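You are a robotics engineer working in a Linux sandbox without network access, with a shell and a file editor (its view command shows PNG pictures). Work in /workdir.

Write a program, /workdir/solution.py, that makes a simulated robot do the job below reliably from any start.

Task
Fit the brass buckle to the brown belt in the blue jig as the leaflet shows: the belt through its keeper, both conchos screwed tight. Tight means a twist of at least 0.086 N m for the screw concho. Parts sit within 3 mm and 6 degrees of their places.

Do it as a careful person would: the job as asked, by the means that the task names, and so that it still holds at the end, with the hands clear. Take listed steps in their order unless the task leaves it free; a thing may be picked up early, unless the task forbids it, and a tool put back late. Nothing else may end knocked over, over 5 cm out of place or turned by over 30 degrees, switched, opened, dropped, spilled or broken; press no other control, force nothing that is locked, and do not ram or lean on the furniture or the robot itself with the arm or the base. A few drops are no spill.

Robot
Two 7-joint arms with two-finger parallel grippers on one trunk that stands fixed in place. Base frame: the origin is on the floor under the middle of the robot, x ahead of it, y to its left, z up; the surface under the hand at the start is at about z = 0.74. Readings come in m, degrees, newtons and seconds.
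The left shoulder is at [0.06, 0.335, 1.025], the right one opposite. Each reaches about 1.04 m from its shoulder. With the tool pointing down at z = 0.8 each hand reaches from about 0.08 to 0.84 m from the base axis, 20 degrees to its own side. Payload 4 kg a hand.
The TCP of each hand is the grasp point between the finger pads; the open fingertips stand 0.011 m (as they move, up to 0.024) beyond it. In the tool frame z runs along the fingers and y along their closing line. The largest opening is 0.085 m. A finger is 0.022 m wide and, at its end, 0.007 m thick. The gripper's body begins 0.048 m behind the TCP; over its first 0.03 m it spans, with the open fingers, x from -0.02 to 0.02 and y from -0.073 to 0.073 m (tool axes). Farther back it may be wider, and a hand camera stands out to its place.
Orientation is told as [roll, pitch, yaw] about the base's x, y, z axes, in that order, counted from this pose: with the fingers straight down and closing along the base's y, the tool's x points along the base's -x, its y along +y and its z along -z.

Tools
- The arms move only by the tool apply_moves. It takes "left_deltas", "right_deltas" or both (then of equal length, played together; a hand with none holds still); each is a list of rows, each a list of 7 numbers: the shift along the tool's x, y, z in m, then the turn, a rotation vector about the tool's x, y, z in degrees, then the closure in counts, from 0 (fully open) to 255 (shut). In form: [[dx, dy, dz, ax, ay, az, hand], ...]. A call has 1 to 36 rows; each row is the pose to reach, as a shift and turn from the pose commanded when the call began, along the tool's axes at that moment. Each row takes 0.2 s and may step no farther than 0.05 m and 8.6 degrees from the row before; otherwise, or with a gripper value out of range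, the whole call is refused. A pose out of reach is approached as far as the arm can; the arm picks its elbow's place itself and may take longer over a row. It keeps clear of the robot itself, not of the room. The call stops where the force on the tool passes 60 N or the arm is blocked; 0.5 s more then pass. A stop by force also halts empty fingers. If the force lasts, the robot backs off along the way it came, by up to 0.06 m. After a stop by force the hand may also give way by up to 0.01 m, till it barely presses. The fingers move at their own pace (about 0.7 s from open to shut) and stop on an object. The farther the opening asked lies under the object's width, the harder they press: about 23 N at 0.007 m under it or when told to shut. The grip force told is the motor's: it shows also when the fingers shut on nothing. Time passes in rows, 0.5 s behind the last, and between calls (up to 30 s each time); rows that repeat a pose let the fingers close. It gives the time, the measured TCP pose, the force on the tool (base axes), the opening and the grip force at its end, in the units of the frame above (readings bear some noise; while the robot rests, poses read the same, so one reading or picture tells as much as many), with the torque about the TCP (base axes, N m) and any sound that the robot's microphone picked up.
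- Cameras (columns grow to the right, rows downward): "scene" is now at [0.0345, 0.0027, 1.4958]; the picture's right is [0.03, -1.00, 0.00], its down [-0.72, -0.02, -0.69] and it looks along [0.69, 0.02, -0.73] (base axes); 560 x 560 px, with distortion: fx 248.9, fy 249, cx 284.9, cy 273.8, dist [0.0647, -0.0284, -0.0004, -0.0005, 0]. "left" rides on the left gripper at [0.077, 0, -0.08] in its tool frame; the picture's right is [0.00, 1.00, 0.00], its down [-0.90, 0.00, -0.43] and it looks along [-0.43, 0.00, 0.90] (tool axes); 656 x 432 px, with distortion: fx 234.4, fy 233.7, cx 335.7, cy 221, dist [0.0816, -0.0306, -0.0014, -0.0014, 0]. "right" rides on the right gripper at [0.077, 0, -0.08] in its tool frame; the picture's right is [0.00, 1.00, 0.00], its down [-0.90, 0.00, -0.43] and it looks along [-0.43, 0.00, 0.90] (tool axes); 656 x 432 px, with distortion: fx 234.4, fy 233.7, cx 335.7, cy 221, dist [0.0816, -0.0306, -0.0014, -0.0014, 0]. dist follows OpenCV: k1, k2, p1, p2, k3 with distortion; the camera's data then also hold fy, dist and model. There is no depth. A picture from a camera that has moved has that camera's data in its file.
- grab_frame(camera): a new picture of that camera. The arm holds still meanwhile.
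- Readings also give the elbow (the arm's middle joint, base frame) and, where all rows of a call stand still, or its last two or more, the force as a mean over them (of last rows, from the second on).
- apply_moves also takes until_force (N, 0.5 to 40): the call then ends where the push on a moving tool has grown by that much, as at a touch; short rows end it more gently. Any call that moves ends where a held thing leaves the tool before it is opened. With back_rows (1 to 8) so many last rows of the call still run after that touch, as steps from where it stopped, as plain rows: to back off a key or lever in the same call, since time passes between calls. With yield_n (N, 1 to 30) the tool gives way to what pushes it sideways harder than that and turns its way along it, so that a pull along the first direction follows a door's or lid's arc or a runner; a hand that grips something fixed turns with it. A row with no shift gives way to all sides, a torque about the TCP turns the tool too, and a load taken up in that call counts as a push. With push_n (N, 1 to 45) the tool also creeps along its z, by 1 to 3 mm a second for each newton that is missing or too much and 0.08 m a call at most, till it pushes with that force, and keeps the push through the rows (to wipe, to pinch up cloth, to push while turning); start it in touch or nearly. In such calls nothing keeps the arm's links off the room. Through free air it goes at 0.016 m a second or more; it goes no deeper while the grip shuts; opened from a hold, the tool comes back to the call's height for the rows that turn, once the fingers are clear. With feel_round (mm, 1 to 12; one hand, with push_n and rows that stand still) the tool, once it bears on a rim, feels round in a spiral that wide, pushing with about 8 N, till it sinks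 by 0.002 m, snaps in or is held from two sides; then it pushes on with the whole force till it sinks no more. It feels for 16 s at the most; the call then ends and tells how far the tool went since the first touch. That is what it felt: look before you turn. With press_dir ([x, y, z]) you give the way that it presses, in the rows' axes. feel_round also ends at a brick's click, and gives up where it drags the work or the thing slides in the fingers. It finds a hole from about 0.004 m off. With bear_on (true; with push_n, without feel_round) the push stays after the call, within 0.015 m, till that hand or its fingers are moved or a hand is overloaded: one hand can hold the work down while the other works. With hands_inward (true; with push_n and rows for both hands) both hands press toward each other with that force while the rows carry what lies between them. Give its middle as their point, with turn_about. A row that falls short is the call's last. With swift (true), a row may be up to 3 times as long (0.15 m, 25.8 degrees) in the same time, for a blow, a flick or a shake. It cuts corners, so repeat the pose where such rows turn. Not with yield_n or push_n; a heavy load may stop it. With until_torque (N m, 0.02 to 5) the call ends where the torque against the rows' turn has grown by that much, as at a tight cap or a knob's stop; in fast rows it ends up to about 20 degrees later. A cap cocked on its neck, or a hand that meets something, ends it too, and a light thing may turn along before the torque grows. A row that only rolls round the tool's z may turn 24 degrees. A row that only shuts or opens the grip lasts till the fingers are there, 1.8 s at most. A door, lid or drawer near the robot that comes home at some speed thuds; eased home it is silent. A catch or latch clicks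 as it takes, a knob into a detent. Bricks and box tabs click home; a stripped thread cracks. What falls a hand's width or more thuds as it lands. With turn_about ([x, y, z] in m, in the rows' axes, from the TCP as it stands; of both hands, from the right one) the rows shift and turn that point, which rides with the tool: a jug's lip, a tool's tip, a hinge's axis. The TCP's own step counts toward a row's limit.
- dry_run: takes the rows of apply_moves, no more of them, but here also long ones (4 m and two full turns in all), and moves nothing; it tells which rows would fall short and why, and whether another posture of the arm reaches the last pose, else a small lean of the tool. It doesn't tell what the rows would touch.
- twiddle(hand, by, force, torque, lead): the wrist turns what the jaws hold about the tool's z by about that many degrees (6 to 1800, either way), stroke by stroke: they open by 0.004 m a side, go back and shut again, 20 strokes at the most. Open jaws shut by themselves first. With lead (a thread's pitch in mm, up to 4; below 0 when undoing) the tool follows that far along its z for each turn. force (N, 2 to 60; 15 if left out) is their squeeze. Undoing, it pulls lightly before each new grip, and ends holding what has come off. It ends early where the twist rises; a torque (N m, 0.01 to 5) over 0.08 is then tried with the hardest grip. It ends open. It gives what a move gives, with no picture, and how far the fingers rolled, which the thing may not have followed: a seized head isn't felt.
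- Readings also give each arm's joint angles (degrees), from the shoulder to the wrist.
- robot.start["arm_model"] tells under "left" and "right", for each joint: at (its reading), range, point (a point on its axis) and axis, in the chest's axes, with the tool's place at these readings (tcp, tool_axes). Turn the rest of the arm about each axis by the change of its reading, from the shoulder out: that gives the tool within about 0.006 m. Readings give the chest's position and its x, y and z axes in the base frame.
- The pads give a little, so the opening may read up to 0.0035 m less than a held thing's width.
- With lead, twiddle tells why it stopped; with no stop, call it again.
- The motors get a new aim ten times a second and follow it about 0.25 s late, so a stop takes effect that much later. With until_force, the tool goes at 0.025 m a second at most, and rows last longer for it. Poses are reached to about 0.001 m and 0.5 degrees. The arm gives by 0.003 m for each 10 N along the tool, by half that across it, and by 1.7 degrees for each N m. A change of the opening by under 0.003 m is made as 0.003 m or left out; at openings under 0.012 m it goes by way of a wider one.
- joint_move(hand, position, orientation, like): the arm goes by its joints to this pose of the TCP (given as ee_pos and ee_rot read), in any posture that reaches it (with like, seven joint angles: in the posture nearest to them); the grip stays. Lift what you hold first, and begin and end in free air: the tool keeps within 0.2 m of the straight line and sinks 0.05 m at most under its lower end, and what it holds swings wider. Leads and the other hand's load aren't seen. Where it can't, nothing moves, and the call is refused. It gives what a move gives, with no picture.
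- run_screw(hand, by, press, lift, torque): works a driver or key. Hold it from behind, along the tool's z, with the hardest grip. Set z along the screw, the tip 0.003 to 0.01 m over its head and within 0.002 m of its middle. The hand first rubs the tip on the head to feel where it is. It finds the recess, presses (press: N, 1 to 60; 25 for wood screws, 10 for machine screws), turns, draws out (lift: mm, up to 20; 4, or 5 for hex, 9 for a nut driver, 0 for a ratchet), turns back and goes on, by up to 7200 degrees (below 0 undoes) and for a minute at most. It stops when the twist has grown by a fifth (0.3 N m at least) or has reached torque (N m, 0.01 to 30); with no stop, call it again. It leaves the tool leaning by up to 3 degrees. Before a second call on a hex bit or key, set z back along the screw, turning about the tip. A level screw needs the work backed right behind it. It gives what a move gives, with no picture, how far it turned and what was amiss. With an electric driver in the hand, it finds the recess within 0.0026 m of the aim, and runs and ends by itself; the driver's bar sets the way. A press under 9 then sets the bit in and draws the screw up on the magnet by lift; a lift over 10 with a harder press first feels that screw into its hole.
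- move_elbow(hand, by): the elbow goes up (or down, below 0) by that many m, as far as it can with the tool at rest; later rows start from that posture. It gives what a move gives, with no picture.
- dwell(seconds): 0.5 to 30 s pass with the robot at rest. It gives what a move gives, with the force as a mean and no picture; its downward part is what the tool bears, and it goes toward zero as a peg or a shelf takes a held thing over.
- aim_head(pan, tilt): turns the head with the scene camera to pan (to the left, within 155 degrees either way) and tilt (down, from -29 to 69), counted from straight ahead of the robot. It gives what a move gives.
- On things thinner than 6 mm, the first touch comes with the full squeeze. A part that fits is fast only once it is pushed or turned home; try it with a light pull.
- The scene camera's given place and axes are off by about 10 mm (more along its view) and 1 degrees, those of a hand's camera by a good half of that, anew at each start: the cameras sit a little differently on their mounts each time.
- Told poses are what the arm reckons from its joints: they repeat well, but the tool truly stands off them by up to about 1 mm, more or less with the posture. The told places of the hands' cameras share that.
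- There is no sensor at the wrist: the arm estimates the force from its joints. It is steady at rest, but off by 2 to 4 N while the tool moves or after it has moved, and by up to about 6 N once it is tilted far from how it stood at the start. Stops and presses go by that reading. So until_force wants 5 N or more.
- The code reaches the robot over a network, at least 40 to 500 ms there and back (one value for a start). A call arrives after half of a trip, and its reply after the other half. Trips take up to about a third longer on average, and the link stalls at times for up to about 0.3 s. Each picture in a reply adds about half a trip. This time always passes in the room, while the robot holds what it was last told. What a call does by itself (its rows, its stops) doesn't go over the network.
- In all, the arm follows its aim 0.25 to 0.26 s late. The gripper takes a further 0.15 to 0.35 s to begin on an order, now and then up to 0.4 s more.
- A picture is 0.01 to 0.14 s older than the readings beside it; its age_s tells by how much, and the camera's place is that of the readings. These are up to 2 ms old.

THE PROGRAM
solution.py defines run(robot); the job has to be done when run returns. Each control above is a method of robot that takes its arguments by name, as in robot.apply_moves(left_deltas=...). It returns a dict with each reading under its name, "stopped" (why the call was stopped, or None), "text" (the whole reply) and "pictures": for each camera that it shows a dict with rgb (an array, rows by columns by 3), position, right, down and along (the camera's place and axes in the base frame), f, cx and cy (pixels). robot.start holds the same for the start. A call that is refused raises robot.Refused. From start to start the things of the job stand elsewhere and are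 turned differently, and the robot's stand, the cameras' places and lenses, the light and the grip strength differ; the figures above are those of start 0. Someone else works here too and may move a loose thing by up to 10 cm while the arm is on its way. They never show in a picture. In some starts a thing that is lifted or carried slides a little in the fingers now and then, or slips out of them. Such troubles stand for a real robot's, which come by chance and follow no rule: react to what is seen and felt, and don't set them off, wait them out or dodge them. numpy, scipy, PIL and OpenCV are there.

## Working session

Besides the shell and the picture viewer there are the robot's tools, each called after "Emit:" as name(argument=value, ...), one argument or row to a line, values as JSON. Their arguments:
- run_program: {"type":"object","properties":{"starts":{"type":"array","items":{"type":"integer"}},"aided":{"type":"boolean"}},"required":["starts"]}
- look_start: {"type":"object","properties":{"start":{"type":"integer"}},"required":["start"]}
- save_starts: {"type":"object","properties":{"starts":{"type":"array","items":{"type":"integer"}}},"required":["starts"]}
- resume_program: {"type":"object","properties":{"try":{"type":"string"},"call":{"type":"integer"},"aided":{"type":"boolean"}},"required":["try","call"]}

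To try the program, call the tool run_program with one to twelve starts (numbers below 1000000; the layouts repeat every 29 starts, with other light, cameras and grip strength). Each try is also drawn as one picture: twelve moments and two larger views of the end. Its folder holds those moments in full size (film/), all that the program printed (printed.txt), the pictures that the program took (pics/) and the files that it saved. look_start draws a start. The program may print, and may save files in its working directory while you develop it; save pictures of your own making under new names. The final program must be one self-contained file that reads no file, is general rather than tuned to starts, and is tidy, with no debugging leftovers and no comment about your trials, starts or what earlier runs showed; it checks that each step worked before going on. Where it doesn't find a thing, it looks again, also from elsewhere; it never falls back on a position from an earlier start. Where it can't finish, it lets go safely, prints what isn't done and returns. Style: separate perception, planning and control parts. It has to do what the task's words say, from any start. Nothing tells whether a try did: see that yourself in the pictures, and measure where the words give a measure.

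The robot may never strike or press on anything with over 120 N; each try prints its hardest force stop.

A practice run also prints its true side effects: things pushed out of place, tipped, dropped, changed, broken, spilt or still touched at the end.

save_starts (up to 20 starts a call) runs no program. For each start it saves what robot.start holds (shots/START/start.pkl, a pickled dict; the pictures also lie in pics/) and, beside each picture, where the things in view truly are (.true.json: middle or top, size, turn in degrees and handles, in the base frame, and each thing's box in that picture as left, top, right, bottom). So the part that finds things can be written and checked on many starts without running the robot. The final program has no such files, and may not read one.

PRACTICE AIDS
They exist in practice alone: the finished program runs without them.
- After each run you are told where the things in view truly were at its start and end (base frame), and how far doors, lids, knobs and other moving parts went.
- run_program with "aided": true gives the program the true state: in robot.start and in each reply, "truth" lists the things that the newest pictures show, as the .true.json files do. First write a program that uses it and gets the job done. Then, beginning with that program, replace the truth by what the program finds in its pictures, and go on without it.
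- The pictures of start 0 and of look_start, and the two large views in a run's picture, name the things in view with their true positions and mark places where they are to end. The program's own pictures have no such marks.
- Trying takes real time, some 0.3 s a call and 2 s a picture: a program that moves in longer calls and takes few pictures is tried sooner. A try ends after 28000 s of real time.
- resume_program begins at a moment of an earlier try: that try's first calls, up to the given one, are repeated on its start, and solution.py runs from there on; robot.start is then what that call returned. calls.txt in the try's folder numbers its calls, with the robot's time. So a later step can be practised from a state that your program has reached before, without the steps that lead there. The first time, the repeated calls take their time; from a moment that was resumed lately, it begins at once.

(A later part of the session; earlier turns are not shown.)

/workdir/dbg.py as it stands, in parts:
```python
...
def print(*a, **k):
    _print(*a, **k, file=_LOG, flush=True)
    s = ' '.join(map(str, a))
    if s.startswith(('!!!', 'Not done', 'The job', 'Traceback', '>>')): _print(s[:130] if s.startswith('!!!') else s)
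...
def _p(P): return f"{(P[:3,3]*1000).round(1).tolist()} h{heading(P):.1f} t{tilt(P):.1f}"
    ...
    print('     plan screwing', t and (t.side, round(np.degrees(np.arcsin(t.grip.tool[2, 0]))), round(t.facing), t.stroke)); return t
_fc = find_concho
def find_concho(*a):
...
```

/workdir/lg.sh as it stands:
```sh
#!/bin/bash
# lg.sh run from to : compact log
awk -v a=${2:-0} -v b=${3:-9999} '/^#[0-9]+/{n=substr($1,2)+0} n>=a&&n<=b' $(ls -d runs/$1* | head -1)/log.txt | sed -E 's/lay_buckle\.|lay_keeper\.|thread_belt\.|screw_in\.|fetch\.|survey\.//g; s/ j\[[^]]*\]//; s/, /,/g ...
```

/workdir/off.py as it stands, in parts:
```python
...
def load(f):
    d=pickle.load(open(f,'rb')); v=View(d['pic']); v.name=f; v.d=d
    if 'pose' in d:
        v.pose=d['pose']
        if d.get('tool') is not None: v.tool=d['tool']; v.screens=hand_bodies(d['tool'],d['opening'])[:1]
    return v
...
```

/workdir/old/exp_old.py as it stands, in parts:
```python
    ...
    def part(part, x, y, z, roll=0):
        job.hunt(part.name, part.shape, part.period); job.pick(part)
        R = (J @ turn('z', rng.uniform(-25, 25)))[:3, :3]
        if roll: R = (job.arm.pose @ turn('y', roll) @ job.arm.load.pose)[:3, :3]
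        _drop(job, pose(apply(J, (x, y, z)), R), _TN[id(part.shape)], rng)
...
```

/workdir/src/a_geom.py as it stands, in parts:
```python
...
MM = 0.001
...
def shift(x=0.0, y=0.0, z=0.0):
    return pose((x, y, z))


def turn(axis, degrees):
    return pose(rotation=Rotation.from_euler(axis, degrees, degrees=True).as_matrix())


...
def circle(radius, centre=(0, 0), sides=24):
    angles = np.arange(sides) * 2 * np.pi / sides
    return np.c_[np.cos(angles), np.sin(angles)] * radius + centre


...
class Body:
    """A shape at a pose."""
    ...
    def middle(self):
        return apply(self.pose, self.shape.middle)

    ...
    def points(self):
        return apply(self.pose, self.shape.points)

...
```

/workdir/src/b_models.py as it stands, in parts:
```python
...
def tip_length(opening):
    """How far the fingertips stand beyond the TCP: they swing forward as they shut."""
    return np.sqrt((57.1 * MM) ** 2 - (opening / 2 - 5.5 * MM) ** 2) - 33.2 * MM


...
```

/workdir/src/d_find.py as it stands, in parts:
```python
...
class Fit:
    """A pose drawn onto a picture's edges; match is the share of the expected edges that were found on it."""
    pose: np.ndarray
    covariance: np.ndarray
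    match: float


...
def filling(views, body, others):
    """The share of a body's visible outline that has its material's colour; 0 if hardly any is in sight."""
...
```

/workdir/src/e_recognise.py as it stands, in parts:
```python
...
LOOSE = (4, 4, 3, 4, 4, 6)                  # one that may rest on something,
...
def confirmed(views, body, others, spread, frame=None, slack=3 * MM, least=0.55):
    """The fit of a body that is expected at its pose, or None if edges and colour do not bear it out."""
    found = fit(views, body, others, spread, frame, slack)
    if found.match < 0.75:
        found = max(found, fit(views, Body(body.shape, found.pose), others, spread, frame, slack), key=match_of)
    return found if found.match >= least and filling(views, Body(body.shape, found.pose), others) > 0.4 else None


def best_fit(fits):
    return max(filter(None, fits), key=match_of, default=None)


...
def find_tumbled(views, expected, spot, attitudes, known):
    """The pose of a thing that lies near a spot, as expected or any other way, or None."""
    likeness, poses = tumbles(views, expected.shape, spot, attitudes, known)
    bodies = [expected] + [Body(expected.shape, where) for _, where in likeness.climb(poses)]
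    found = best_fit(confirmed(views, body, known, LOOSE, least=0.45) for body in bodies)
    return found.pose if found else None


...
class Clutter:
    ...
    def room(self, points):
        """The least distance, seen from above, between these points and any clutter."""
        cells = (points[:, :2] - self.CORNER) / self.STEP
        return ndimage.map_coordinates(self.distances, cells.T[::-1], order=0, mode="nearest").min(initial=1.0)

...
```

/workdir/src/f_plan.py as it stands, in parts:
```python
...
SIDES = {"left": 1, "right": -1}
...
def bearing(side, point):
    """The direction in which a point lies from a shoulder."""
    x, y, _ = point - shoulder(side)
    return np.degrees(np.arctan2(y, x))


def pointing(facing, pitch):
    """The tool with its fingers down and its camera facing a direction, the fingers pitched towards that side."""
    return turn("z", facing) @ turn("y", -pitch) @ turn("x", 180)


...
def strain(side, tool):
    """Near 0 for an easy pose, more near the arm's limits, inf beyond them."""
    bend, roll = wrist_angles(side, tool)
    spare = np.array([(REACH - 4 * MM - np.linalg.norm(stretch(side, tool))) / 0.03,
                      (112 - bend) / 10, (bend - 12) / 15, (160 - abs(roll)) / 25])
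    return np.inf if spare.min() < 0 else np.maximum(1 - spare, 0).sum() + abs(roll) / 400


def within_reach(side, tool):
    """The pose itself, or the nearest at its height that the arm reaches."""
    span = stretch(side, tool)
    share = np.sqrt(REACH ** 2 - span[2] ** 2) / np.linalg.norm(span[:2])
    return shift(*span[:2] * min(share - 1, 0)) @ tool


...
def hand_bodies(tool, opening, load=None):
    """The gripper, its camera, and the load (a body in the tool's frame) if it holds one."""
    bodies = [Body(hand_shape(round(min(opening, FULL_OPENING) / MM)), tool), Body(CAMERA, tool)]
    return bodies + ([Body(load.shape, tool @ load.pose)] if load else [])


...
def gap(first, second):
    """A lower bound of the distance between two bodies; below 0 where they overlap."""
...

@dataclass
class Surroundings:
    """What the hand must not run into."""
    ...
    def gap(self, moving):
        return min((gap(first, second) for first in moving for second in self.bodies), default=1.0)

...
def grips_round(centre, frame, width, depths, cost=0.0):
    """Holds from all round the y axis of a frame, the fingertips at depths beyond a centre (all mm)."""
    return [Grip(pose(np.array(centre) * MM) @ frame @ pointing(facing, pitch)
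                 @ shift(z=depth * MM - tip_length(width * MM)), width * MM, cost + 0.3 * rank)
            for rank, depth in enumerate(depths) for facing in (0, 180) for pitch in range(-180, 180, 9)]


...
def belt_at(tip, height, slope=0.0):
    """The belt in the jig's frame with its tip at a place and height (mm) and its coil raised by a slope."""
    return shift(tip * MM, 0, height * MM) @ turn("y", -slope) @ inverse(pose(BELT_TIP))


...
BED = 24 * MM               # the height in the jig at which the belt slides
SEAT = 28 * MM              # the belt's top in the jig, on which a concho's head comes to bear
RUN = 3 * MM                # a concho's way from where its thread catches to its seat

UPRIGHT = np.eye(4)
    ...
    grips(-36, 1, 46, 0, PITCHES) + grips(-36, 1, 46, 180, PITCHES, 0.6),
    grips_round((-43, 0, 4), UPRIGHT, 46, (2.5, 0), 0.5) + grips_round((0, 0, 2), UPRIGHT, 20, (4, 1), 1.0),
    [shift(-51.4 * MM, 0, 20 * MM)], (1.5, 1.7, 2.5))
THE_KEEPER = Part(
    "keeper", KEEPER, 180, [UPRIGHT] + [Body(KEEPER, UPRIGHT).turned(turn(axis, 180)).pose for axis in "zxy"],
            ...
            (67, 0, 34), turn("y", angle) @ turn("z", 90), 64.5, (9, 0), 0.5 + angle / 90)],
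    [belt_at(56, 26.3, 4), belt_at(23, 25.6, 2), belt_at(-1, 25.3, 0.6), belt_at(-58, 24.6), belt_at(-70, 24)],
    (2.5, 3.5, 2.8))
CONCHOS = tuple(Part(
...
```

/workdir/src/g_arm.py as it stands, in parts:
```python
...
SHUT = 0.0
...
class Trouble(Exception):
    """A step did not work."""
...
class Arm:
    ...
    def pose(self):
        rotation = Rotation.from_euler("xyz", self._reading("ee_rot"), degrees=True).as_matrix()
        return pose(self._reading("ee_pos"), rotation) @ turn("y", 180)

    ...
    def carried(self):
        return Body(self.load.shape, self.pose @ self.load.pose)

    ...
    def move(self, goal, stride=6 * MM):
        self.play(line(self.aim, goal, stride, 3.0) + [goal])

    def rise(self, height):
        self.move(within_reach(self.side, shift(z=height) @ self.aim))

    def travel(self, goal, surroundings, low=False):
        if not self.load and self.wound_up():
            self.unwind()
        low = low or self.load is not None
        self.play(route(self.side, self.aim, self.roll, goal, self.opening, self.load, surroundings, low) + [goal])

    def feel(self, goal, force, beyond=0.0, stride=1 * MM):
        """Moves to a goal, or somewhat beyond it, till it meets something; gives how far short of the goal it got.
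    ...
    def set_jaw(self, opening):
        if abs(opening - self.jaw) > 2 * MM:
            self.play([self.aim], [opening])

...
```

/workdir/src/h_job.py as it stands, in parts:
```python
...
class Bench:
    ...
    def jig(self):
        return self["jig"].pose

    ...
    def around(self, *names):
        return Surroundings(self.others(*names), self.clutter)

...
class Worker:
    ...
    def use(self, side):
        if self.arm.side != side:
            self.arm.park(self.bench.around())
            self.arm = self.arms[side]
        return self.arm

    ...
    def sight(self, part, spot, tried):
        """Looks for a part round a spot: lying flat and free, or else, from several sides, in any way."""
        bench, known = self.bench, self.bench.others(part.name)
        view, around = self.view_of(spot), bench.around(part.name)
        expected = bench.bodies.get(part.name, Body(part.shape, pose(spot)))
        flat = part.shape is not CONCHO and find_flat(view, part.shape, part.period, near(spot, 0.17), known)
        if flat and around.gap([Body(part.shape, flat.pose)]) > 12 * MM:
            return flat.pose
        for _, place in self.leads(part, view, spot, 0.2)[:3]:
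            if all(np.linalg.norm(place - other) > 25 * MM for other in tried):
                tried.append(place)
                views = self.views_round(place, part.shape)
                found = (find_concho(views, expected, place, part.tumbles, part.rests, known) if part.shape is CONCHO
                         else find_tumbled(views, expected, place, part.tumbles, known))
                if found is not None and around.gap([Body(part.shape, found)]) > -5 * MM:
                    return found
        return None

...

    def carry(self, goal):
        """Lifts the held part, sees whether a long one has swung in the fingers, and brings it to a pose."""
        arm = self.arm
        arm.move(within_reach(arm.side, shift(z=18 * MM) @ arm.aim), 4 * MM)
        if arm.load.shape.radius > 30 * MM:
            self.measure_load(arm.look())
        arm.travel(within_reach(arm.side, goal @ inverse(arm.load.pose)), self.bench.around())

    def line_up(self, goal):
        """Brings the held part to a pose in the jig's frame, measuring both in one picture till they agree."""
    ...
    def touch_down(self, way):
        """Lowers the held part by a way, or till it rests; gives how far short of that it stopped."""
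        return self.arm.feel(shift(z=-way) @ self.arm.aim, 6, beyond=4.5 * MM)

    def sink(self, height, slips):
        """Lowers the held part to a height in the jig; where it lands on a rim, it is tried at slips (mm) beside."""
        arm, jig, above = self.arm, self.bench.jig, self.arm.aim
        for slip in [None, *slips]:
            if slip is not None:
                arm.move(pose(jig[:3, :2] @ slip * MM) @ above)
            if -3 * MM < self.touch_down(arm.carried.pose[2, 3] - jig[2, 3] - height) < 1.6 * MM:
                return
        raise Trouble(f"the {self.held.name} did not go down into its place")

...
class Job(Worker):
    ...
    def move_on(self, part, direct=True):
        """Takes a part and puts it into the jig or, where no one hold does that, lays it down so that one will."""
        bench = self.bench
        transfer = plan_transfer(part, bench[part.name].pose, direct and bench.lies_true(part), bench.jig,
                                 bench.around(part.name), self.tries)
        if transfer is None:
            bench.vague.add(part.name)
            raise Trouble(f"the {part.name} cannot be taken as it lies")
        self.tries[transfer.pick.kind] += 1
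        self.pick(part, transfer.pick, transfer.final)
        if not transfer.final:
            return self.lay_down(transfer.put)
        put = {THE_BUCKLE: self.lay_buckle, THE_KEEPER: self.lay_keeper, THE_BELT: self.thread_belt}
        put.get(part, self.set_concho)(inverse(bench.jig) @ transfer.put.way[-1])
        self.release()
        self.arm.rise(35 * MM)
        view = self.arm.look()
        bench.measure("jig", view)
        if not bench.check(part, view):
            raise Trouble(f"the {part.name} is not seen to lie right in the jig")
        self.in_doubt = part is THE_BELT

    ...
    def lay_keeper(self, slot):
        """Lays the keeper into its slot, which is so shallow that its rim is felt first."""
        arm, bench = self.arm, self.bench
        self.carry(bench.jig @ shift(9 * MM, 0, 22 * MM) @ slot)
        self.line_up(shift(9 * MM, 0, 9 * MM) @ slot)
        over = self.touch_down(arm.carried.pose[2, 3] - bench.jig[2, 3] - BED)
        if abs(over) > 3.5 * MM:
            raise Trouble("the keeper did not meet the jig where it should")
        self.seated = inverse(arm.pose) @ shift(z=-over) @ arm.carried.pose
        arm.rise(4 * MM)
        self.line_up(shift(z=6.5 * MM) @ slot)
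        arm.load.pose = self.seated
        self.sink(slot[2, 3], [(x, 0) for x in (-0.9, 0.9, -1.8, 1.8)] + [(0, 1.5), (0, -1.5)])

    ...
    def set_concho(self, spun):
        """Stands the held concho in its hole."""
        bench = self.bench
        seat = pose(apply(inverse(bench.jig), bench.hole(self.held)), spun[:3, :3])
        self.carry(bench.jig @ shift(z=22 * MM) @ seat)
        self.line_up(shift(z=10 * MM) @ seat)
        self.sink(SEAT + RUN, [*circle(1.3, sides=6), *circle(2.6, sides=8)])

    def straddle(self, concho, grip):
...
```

```bash
cd /workdir && W=200 ./lg.sh 043_start74 168 300 | grep -v "views_round\|^     FAIL\|^     fit  jig\|rise.move\|^the \|sink.move\|feel.move" | cut -c1-150 | awk '!/sink.touch_down/' | head -120
```

```text
#169 425s r hunt.sight.view_of.travel [472.8,13.7,867.0] [0.0,19.9,-140.3] F[0.2,2.0,-1.6] o60.3/0
     leads [(0.0,[539.0,72.0]),(0.19,[411.0,174.0]),(0.23,[441.0,-67.0]),(0.25,[669.0,-81.0])]
     tumbled concho [541.4,68.3,750.2] h119.8 t89.7 | true [0.54,0.07] z0.738 h29.0 t90
=== STEP after call 178: move_on first concho
     plan first concho STAGE[r f-60 p36 r-0 w22/40 c0.6 d0 [541.4,68.3,750.7] h119.8 t90.0][r f120 p-17 r0 w22/40 c0.3 d0 [539.4,71.0,746.9] h-60.0 t3
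#180 473s r move_on.pick.travel [533.5,80.9,800.5] [0.0,36.0,119.6] F[2.2,2.1,-3.0] o40.3/0
     again [540.9,67.5,750.7] h119.8 t90.0 | true [0.54,0.07] z0.738 h29.0 t90
#182 475s r move_on.pick.move [533.5,81.1,800.7] [0.0,36.0,119.6] F[2.1,2.2,-3.0] o40.3/0
#183 478s r move_on.pick.feel [534.0,80.3,764.6] [0.0,36.1,120.1] F[2.5,3.3,-2.9] o40.3/0
     short -1.5
#185 482s r move_on.lay_down.carry.move [533.2,80.1,782.8] [0.0,36.1,120.1] F[2.3,3.3,-3.3] o21.5/32
#186 490s r move_on.lay_down.carry.travel [537.9,73.6,807.8] [0.2,-16.9,-60.2] F[1.5,2.4,-2.2] o21.5/32
#187 491s r move_on.lay_down.carry.travel [538.5,72.7,797.6] [0.2,-16.9,-60.3] F[2.0,3.1,-0.8] o21.5/32
#188 499s r move_on.lay_down.touch_down.feel [538.1,73.1,766.4] [0.2,-16.9,-60.3] F[-0.3,0.9,4.0] o21.5/31
     short -1.4
=== STEP after call 191: hunt first concho
#193 510s r hunt.sight.view_of.travel [472.1,12.8,866.9] [0.0,20.0,-140.3] F[-0.7,2.0,-0.3] o60.3/0
     leads [(0.0,[540.0,67.0]),(0.2,[411.0,173.0]),(0.23,[441.0,-66.0]),(0.24,[669.0,-81.0])]
     tumbled concho [539.5,69.9,746.1] h-60.5 t37.0 | true [0.541,0.068] z0.733 h-75.0 t38
=== STEP after call 202: move_on first concho
     plan first concho FINAL[l f-60 p-23 r0 w22/40 c0.3 d0 [539.5,69.9,746.9] h-60.5 t37.0][l f-30 p14 r0 w22/40 c0.2 d0 [705.1,92.9,770.9] h-29.8 t0.
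#203 552s r move_on.pick.use.park.travel [400.2,-559.7,999.9] [0.0,0.1,144.9] F[-0.2,0.6,-0.4] o60.3/0
#205 560s l move_on.pick.travel [546.3,57.6,798.8] [0.1,-23.3,119.6] F[0.0,0.8,0.1] o40.3/0
     fit  concho m0.87 c0.85 [540.4,69.0,746.8] h-60.5 t37.0 moved 1.2/0.0 | true [0.541,0.068] z0.733 h-75.0 t38
     again [539.3,69.4,746.9] h-60.5 t37.0 | true [0.541,0.068] z0.733 h-75.0 t38
#207 562s l move_on.pick.move [546.3,57.6,798.8] [0.1,-23.3,119.6] F[-0.1,1.0,0.2] o40.3/0
#208 565s l move_on.pick.feel [546.4,56.6,767.8] [0.0,-22.9,119.6] F[-0.1,0.7,0.5] o40.3/0
     short -1.7
#210 568s l move_on.set_concho.carry.move [546.4,56.8,786.4] [0.0,-22.9,119.2] F[0.8,1.2,-1.6] o21.5/32
#211 572s l move_on.set_concho.carry.travel [704.6,94.0,816.2] [0.4,14.3,150.2] F[-1.1,-0.4,-1.4] o21.5/32
     held concho m0.88 [707.3,92.0,790.6] h-29.8 t0.6 d[2.1,0.4,0.3] | true [0.706,0.093] z0.78 h-41.0 t0
#213 574s l move_on.set_concho.line_up.move [702.2,93.9,803.0] [-0.1,14.0,150.1] F[-0.4,0.7,-0.6] o21.5/32
     held concho m1.00 [705.0,92.1,777.5] h-29.8 t0.3 d[0.1,-0.1,0.1] | true [0.704,0.093] z0.767 h-41.0 t0
#215 577s l move_on.set_concho.line_up.move [702.3,94.0,803.0] [0.2,13.6,149.7] F[-0.5,0.5,-0.9] o21.5/31
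     short 2.2
     short 2.1
     short 2.0
     short 2.2
     short 2.5
     short 3.3
     short 3.3
     short 3.3
     short 1.7
     short 1.9
     short 6.9
     short 2.6
     short 2.5
     short 2.1
     short 2.6
!!! TROUBLE at 259: the first concho did not go down into its place
=== STEP after call 259: recover
#260 669s r recover.free_hand [400.1,-559.7,999.9] [0.0,0.1,144.9] F[0.3,1.3,-0.5] o60.3/0
#261 671s l recover.free_hand.lay_down.carry.move [700.4,91.8,817.4] [0.3,13.6,149.3] F[-0.2,1.0,0.1] o21.5/32
#262 674s l recover.free_hand.lay_down.carry.travel [550.0,63.2,799.3] [0.1,-23.3,150.2] F[-0.5,-0.3,-0.6] o21.5/31
#263 682s l recover.free_hand.lay_down.touch_down.feel [550.1,63.4,771.4] [0.1,-23.3,150.1] F[-0.2,0.8,1.0] o21.5/31 stopped in row 32 (left hand): fo
#264 684s l recover.free_hand.lay_down.touch_down.feel [550.3,63.3,771.3] [0.1,-23.3,150.1] F[0.0,1.0,1.2] o21.5/32 stopped in row 6 (left hand): forc
     short 2.3
=== STEP after call 267: hunt first concho
#269 694s l hunt.sight.view_of.travel [462.1,111.4,865.4] [-0.1,20.1,151.4] F[-1.2,0.0,0.0] o60.3/0
     leads [(0.0,[537.0,70.0]),(0.22,[439.0,-13.0]),(0.26,[673.0,183.0]),(0.29,[407.0,210.0])]
     tumbled concho [536.0,70.5,746.9] h-32.5 t37.0 | true [0.539,0.07] z0.733 h-45.0 t38
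=== STEP after call 278: review
#279 734s l review.view_of.travel [622.1,94.4,876.4] [0.0,19.8,157.3] F[-0.3,0.9,-0.5] o60.3/0
     fit  buckle m0.73 c0.87 [704.3,100.4,759.9] h-90.1 t0.1 moved 1.0/0.2 | true [0.705,0.101] z0.76 h-90.0 t0
     fit  keeper m0.74 c0.88 [703.2,12.1,761.1] h-90.5 t0.0 moved 2.2/0.1 | true [0.705,0.012] z0.761 h-90.0 t0
     fit  belt m0.90 c0.92 [703.1,17.2,764.2] h-90.3 t0.0 moved 2.4/0.5 | true [0.704,0.018] z0.764 h-90.0 t0
=== STEP after call 280: hunt belt
#281 739s l hunt.sight.view_of.travel [625.2,57.4,866.8] [0.1,19.9,154.5] F[-0.7,0.4,-0.3] o60.3/0
     search belt 0.66 [708.8,22.0,740.0] h-89.4 t0.0; 0.65 [708.0,25.8,740.0] h-90.7 t0.0;
     leads [(0.1,[715.0,-53.0]),(0.11,[706.0,68.0]),(0.23,[721.0,-110.0])]
     fit  belt m0.87 c0.92 [703.6,18.0,766.3] h-90.2 t1.6 moved 2.7/1.7 | true [0.704,0.018] z0.764 h-90.0 t0
     fit  belt m0.92 c0.93 [703.6,17.3,764.7] h-90.2 t0.3 moved 3.9/1.3 | true [0.704,0.018] z0.764 h-90.0 t0
     fit  belt m0.92 c0.93 [703.6,17.3,764.7] h-90.2 t0.4 moved 2.7/1.0 | true [0.704,0.018] z0.764 h-90.0 t0
     fit  belt m0.92 c0.93 [703.6,17.3,764.7] h-90.2 t0.3 moved 1.8/2.9 | true [0.704,0.018] z0.764 h-90.0 t0
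     fit  belt m0.92 c0.93 [703.6,17.3,764.7] h-90.2 t0.3 moved 1.8/3.1 | true [0.704,0.018] z0.764 h-90.0 t0
=== STEP after call 290: move_on belt
     plan belt FINAL[r f90 p40 r-0 w32/50 c0.6 d0 [703.6,17.3,764.7] h-90.2 t0.3][r f90 p40 r-0 w32/50 c0.6 d0 [704.1,20.2,764.0] h-90.3 t0.0] 0s
#291 772s l move_on.pick.use.park.travel [398.9,559.2,1001.0] [-0.1,0.0,-144.6] F[0.3,0.3,-0.1] o60.3/0
#293 780s r move_on.pick.travel [704.2,-57.3,868.1] [-0.4,40.1,-90.5] F[-3.5,1.2,-1.5] o50.5/0
     fit  belt m0.97 c0.95 [704.5,18.4,763.6] h-89.8 t0.2 moved 0.9/0.1 | true [0.704,0.018] z0.764 h-90.0 t0
     again [704.5,18.4,764.4] h-89.8 t0.2 | true [0.704,0.018] z0.764 h-90.0 t0
#295 782s r move_on.pick.move [704.7,-55.2,867.9] [0.3,40.2,-89.5] F[-3.3,1.4,-1.0] o50.5/0
#296 787s r move_on.pick.feel [704.9,-55.5,805.7] [-0.3,40.2,-90.0] F[-2.0,1.9,0.8] o50.5/0
     short -0.8
#298 791s r move_on.feel [702.9,-52.8,806.3] [0.5,40.1,-90.2] F[0.3,-3.2,-0.3] o31.9/32
     short -0.9
```

```bash
cd /workdir && python3 - <<'E'
def edit(p,*pairs):
    s=open(p).read()
    for a,b in pairs:
        assert s.count(a)==1,(p,a,s.count(a)); s=s.replace(a,b)
    open(p,'w').write(s)
edit('src/d_find.py',('''    """A pose drawn onto a picture's edges; match is the share of the expected edges that were found on it."""
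    pose: np.ndarray
    covariance: np.ndarray
    match: float
''','''    """A pose drawn onto a picture's edges."""
    pose: np.ndarray
    covariance: np.ndarray
    match: float            # the share of the expected edges that were found on it
    filled: float = 0.0     # the share of its outline that has the expected colour
'''))
edit('src/e_recognise.py',('''    return found if found.match >= least and filling(views, Body(body.shape, found.pose), others) > 0.4 else None
''','''    found.filled = filling(views, Body(body.shape, found.pose), others)
    return found if found.match >= least and found.filled > 0.4 else None
'''),('''    found = best_fit(confirmed(views, body, known, LOOSE, least=0.45) for body in bodies)
    return found.pose if found else None
''','''    fits = filter(None, (confirmed(views, body, known, LOOSE, least=0.45) for body in bodies))
    found = max(fits, key=lambda trial: likeness(trial.pose) * trial.filled, default=None)
    return found.pose if found else None
'''))
edit('src/f_plan.py',('''    grips_round((-43, 0, 4), UPRIGHT, 46, (2.5, 0), 0.5) + grips_round((0, 0, 2), UPRIGHT, 20, (4, 1), 1.0),
''','''    grips_round((-43, 0, 4), UPRIGHT, 46, (2.5, 0), 0.5) + grips_round((0, 0, 2), UPRIGHT, 20, (4, 1), 1.0)
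    + grips_round((-43.3, 0, 6), turn("z", 90), 49.3, (1.5,), 1.5),
'''),("belt_at(-70, 24)],\n    (2.5, 3.5, 2.8))","belt_at(-69.6, 24)],\n    (2.7, 3.5, 2.8))"),
('''@dataclass
class Screwing:''','''def plan_nudge(body, surroundings, attempt):
    """An arm, the pose of its shut fingers on top of a body, and a step that drags the body into the open; or None."""
    def freedom(step):
        way = [[Body(body.shape, shift(*share * step) @ body.pose)] for share in (0.3, 1.0)]
        return sum(min(surroundings.gap(moved), surroundings.room(moved), 20 * MM) for moved in way) - 0.05 * step[0]

    def cost(side, tool):
        return strain(side, tool) + tool[2, 0] - min(surroundings.gap(hand_bodies(tool, 0.0)), 4 * MM) / MM

    step = sorted(circle(45 * MM, sides=12), key=freedom, reverse=True)[attempt % 4]
    central = np.linalg.norm((body.points - body.middle)[:, :2], axis=1) < 18 * MM
    top = np.r_[body.middle[:2], body.points[central, 2].max()]
    choices = [(side, pose(top) @ pointing(bearing(side, top) + aside, pitch) @ shift(z=-tip_length(0.0)))
               for side, aside, pitch in product(SIDES, range(-90, 91, 30), (0, 15, 30))]
    side, tool = min(choices, key=lambda choice: cost(*choice))
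    return (side, tool, step) if strain(side, tool) < np.inf else None


@dataclass
class Screwing:'''))
edit('src/h_job.py',('''        if flat and around.gap(''','''        if flat and flat.filled > 0.78 and around.gap('''),
('''    def sink(self, height, slips):''','''    def feel_over(self, goal, beside, rim):
        """Brings the held part over a goal in the jig; on the way it feels how deep it sits between the fingers.

        For that it is set down by a step beside the goal, where it comes to rest at the height of a rim."""
        arm, bench = self.arm, self.bench
        resting = shift(*beside, rim - goal[2, 3]) @ goal
        self.carry(bench.jig @ shift(z=19 * MM) @ resting)
        self.line_up(shift(z=6 * MM) @ resting)
        over = self.touch_down(arm.carried.pose[2, 3] - bench.jig[2, 3] - rim)
        if abs(over) > 4.2 * MM:
            raise Trouble(f"the {self.held.name} did not touch down where it should")
        felt = self.seated = inverse(arm.pose) @ shift(z=-over) @ arm.carried.pose
        arm.rise(4 * MM)
        self.line_up(shift(z=rim + 3.5 * MM - goal[2, 3]) @ goal)
        arm.load.pose = felt

    def sink(self, height, slips):'''),
('''        """Lays the keeper into its slot, which is so shallow that its rim is felt first."""
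        arm, bench = self.arm, self.bench
        self.carry(bench.jig @ shift(9 * MM, 0, 22 * MM) @ slot)
        self.line_up(shift(9 * MM, 0, 9 * MM) @ slot)
        over = self.touch_down(arm.carried.pose[2, 3] - bench.jig[2, 3] - BED)
        if abs(over) > 3.5 * MM:
            raise Trouble("the keeper did not meet the jig where it should")
        self.seated = inverse(arm.pose) @ shift(z=-over) @ arm.carried.pose
        arm.rise(4 * MM)
        self.line_up(shift(z=6.5 * MM) @ slot)
        arm.load.pose = self.seated
''','''        self.feel_over(slot, (9 * MM, 0), BED)
'''),
('''        self.carry(bench.jig @ shift(z=22 * MM) @ seat)
        self.line_up(shift(z=10 * MM) @ seat)
        self.sink(SEAT + RUN, [*circle(1.3, sides=6), *circle(2.6, sides=8)])
''','''        self.feel_over(seat, (0, 8 * MM), SEAT + STEM)
        self.sink(SEAT + RUN, [*circle(1.3, sides=6), *circle(2.6, sides=8)])
'''),
('''            bench.vague.add(part.name)
            raise Trouble(f"the {part.name} cannot be taken as it lies")
''','''            self.nudge(part, self.setbacks[part])
            raise Trouble(f"the {part.name} could not be taken as it lay")
'''),
('''    def carry(self, goal):''','''    def nudge(self, part, attempt):
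        """Drags a part a little way into the open, with the shut fingers on its top."""
        bench = self.bench
        plan = plan_nudge(bench[part.name], bench.around(part.name), attempt)
        bench.vague.add(part.name)
        if plan:
            side, tool, step = plan
            arm = self.use(side)
            arm.set_jaw(SHUT)
            arm.travel(within_reach(side, shift(z=15 * MM) @ tool), bench.around())
            arm.feel(tool, 8, beyond=4.5 * MM)
            arm.move(within_reach(side, shift(*step, -1.5 * MM) @ arm.aim), 3 * MM)
            arm.rise(25 * MM)

    def carry(self, goal):'''))
edit('src/f_plan.py',('''RUN = 3 * MM ''','''STEM = 7 * MM               # the length of a concho's screw
RUN = 3 * MM '''))
edit('dbg.py',('''_fc = find_concho''','''_pn = plan_nudge
def plan_nudge(*a):
    t = _pn(*a); print('     plan nudge', t and (t[0], _p(t[1]), t[2].round(3))); return t
_fc = find_concho'''))
E
grep -n "RUN = \|STEM = " src/*.py; cat t13.py; cat exp.py | head -30
```

```text
src/f_plan.py:231:STEM = 7 * MM               # the length of a concho's screw
src/f_plan.py:232:RUN = 3 * MM                # a concho's way from where its thread catches to its seat
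"t13.py part: chains of transfers from all rests"
from refine import *
from multiprocessing import Pool
shapes=dict(buckle=BUCKLE,keeper=KEEPER,belt=BELT,concho=CONCHO,jig=JIG,holder=HOLDER)
def bench(f):
    s=pickle.load(open(f,'rb')); b=Bench(); b.bodies={k:Body(shapes[n],P) for k,(n,P) in s['world'].items()}
    b.clutter=Clutter.__new__(Clutter); b.clutter.distances=s['clutter'].astype(float); return b
def hs(h):
    t=h.tools[-1]; return f"{h.side[0]} s{swivel(h.side,t):.0f} p{np.degrees(np.arcsin(t[2,0])):.0f} r{np.degrees(np.arcsin(t[2,1])):.0f} w{h.grip.width*1e3:.0f} c{h.cost:.1f} d{h.drop*1e3:.0f}"
def one(a):
    f,i,r,yaw=a; part=PARTS[i]; b=bench(f); P=part.lying(part.rests[r],apply(b.jig,(0.1,-0.15,0)),yaw).pose; txt=f'rest{r} yaw{yaw}'; t0=time.time()
    for k in range(5):
        T=plan_transfer(part,P,True,b.jig,b.around(part.name),{})
        if T is None: txt+=' NONE'; break
        txt+=f' [{hs(T.pick)} > {hs(T.put)} t{tilt(T.put.way[-1]):.0f}]'
        if T.final: break
        P=part.at_rest(T.put.way[-1])
    return txt+f' {time.time()-t0:.0f}s'
if __name__=='__main__':
    i=int(sys.argv[1]); f=sys.argv[2]
    with Pool(2) as p: print('\n'.join(p.map(one,[(f,i,r,y) for r in range(len(PARTS[i].rests)) for y in map(int,sys.argv[3:])])))

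def run(robot):
    job = _start(robot); bench = job.bench; concho = CONCHOS[0]
    try:
      for side in ('right', 'left'):
        arm = job.use(side); spare = 31 * MM
        for gi, facing in ((0, 0), (2, 0), (5, 0), (2, 80 if side == 'right' else -80)):
            grip = concho.grips[gi]
            def hand(z): return shift(z=z * MM) @ pose(bench.hole(concho)) @ turn("z", facing) @ grip.tool
            arm.set_jaw(spare); arm.travel(hand(22), bench.around(), low=True); bench.measure("jig", arm.look()); out = []
            arm.move(hand(0)); arm.move(hand(0))
            for z in (-1, -2, -3, -4, -5, -6, -7, -8):
                r = arm.link.call("apply_moves", **{side + '_deltas': [[*(arm.aim[2, :3] * -MM).tolist(), 0, 0, 0, round(255 * (1 - 31 / 85))]] * 3})
                out.append(f"{(arm.pose[2,3]-hand(0)[2,3])*1e3:.1f}/{arm._reading('ft_force')[2]:.0f}")
            _print(side, CONCHO_PITCHES[gi], facing, f'jig {bench.jig[2,3]*1e3:.1f}', *out)
            arm.aim = arm.pose
            with suppress(Trouble): arm.rise(0.02)
    except Exception: _print(traceback.format_exc()[-600:])
    arm.rise(0.03); v = arm.look()
```

```bash
cd /workdir && wc -l src/*.py && cat mk.py && python3 mk.py dev && python3 -m py_compile solution.py && echo ok
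```

```text
   188 src/a_geom.py
    93 src/b_models.py
   194 src/c_view.py
   229 src/d_find.py
   176 src/e_recognise.py
   444 src/f_plan.py
   164 src/g_arm.py
   581 src/h_job.py
  2069 total
"mk.py final | dev [runs/X call]"
import sys,glob,pickle,zlib
src=''.join(open(f).read() for f in sorted(glob.glob('/workdir/src/[a-y]_*.py')))
if sys.argv[1]!='final':
    d=open('/workdir/dbg.py').read()
    if len(sys.argv)>3:
        s=pickle.load(open(f'/workdir/{sys.argv[2]}/state{int(sys.argv[3]):03d}.pkl','rb')); s['n']=int(sys.argv[3])
        d=d.replace("RESUME = None","import zlib\nRESUME = zlib.decompress(%r)"%zlib.compress(pickle.dumps(s)))
    src+=d
    if sys.argv[1]=='exp': src+=open('/workdir/exp.py').read()
open('/workdir/solution.py','w').write(src); compile(src,'solution.py','exec')
ok
```

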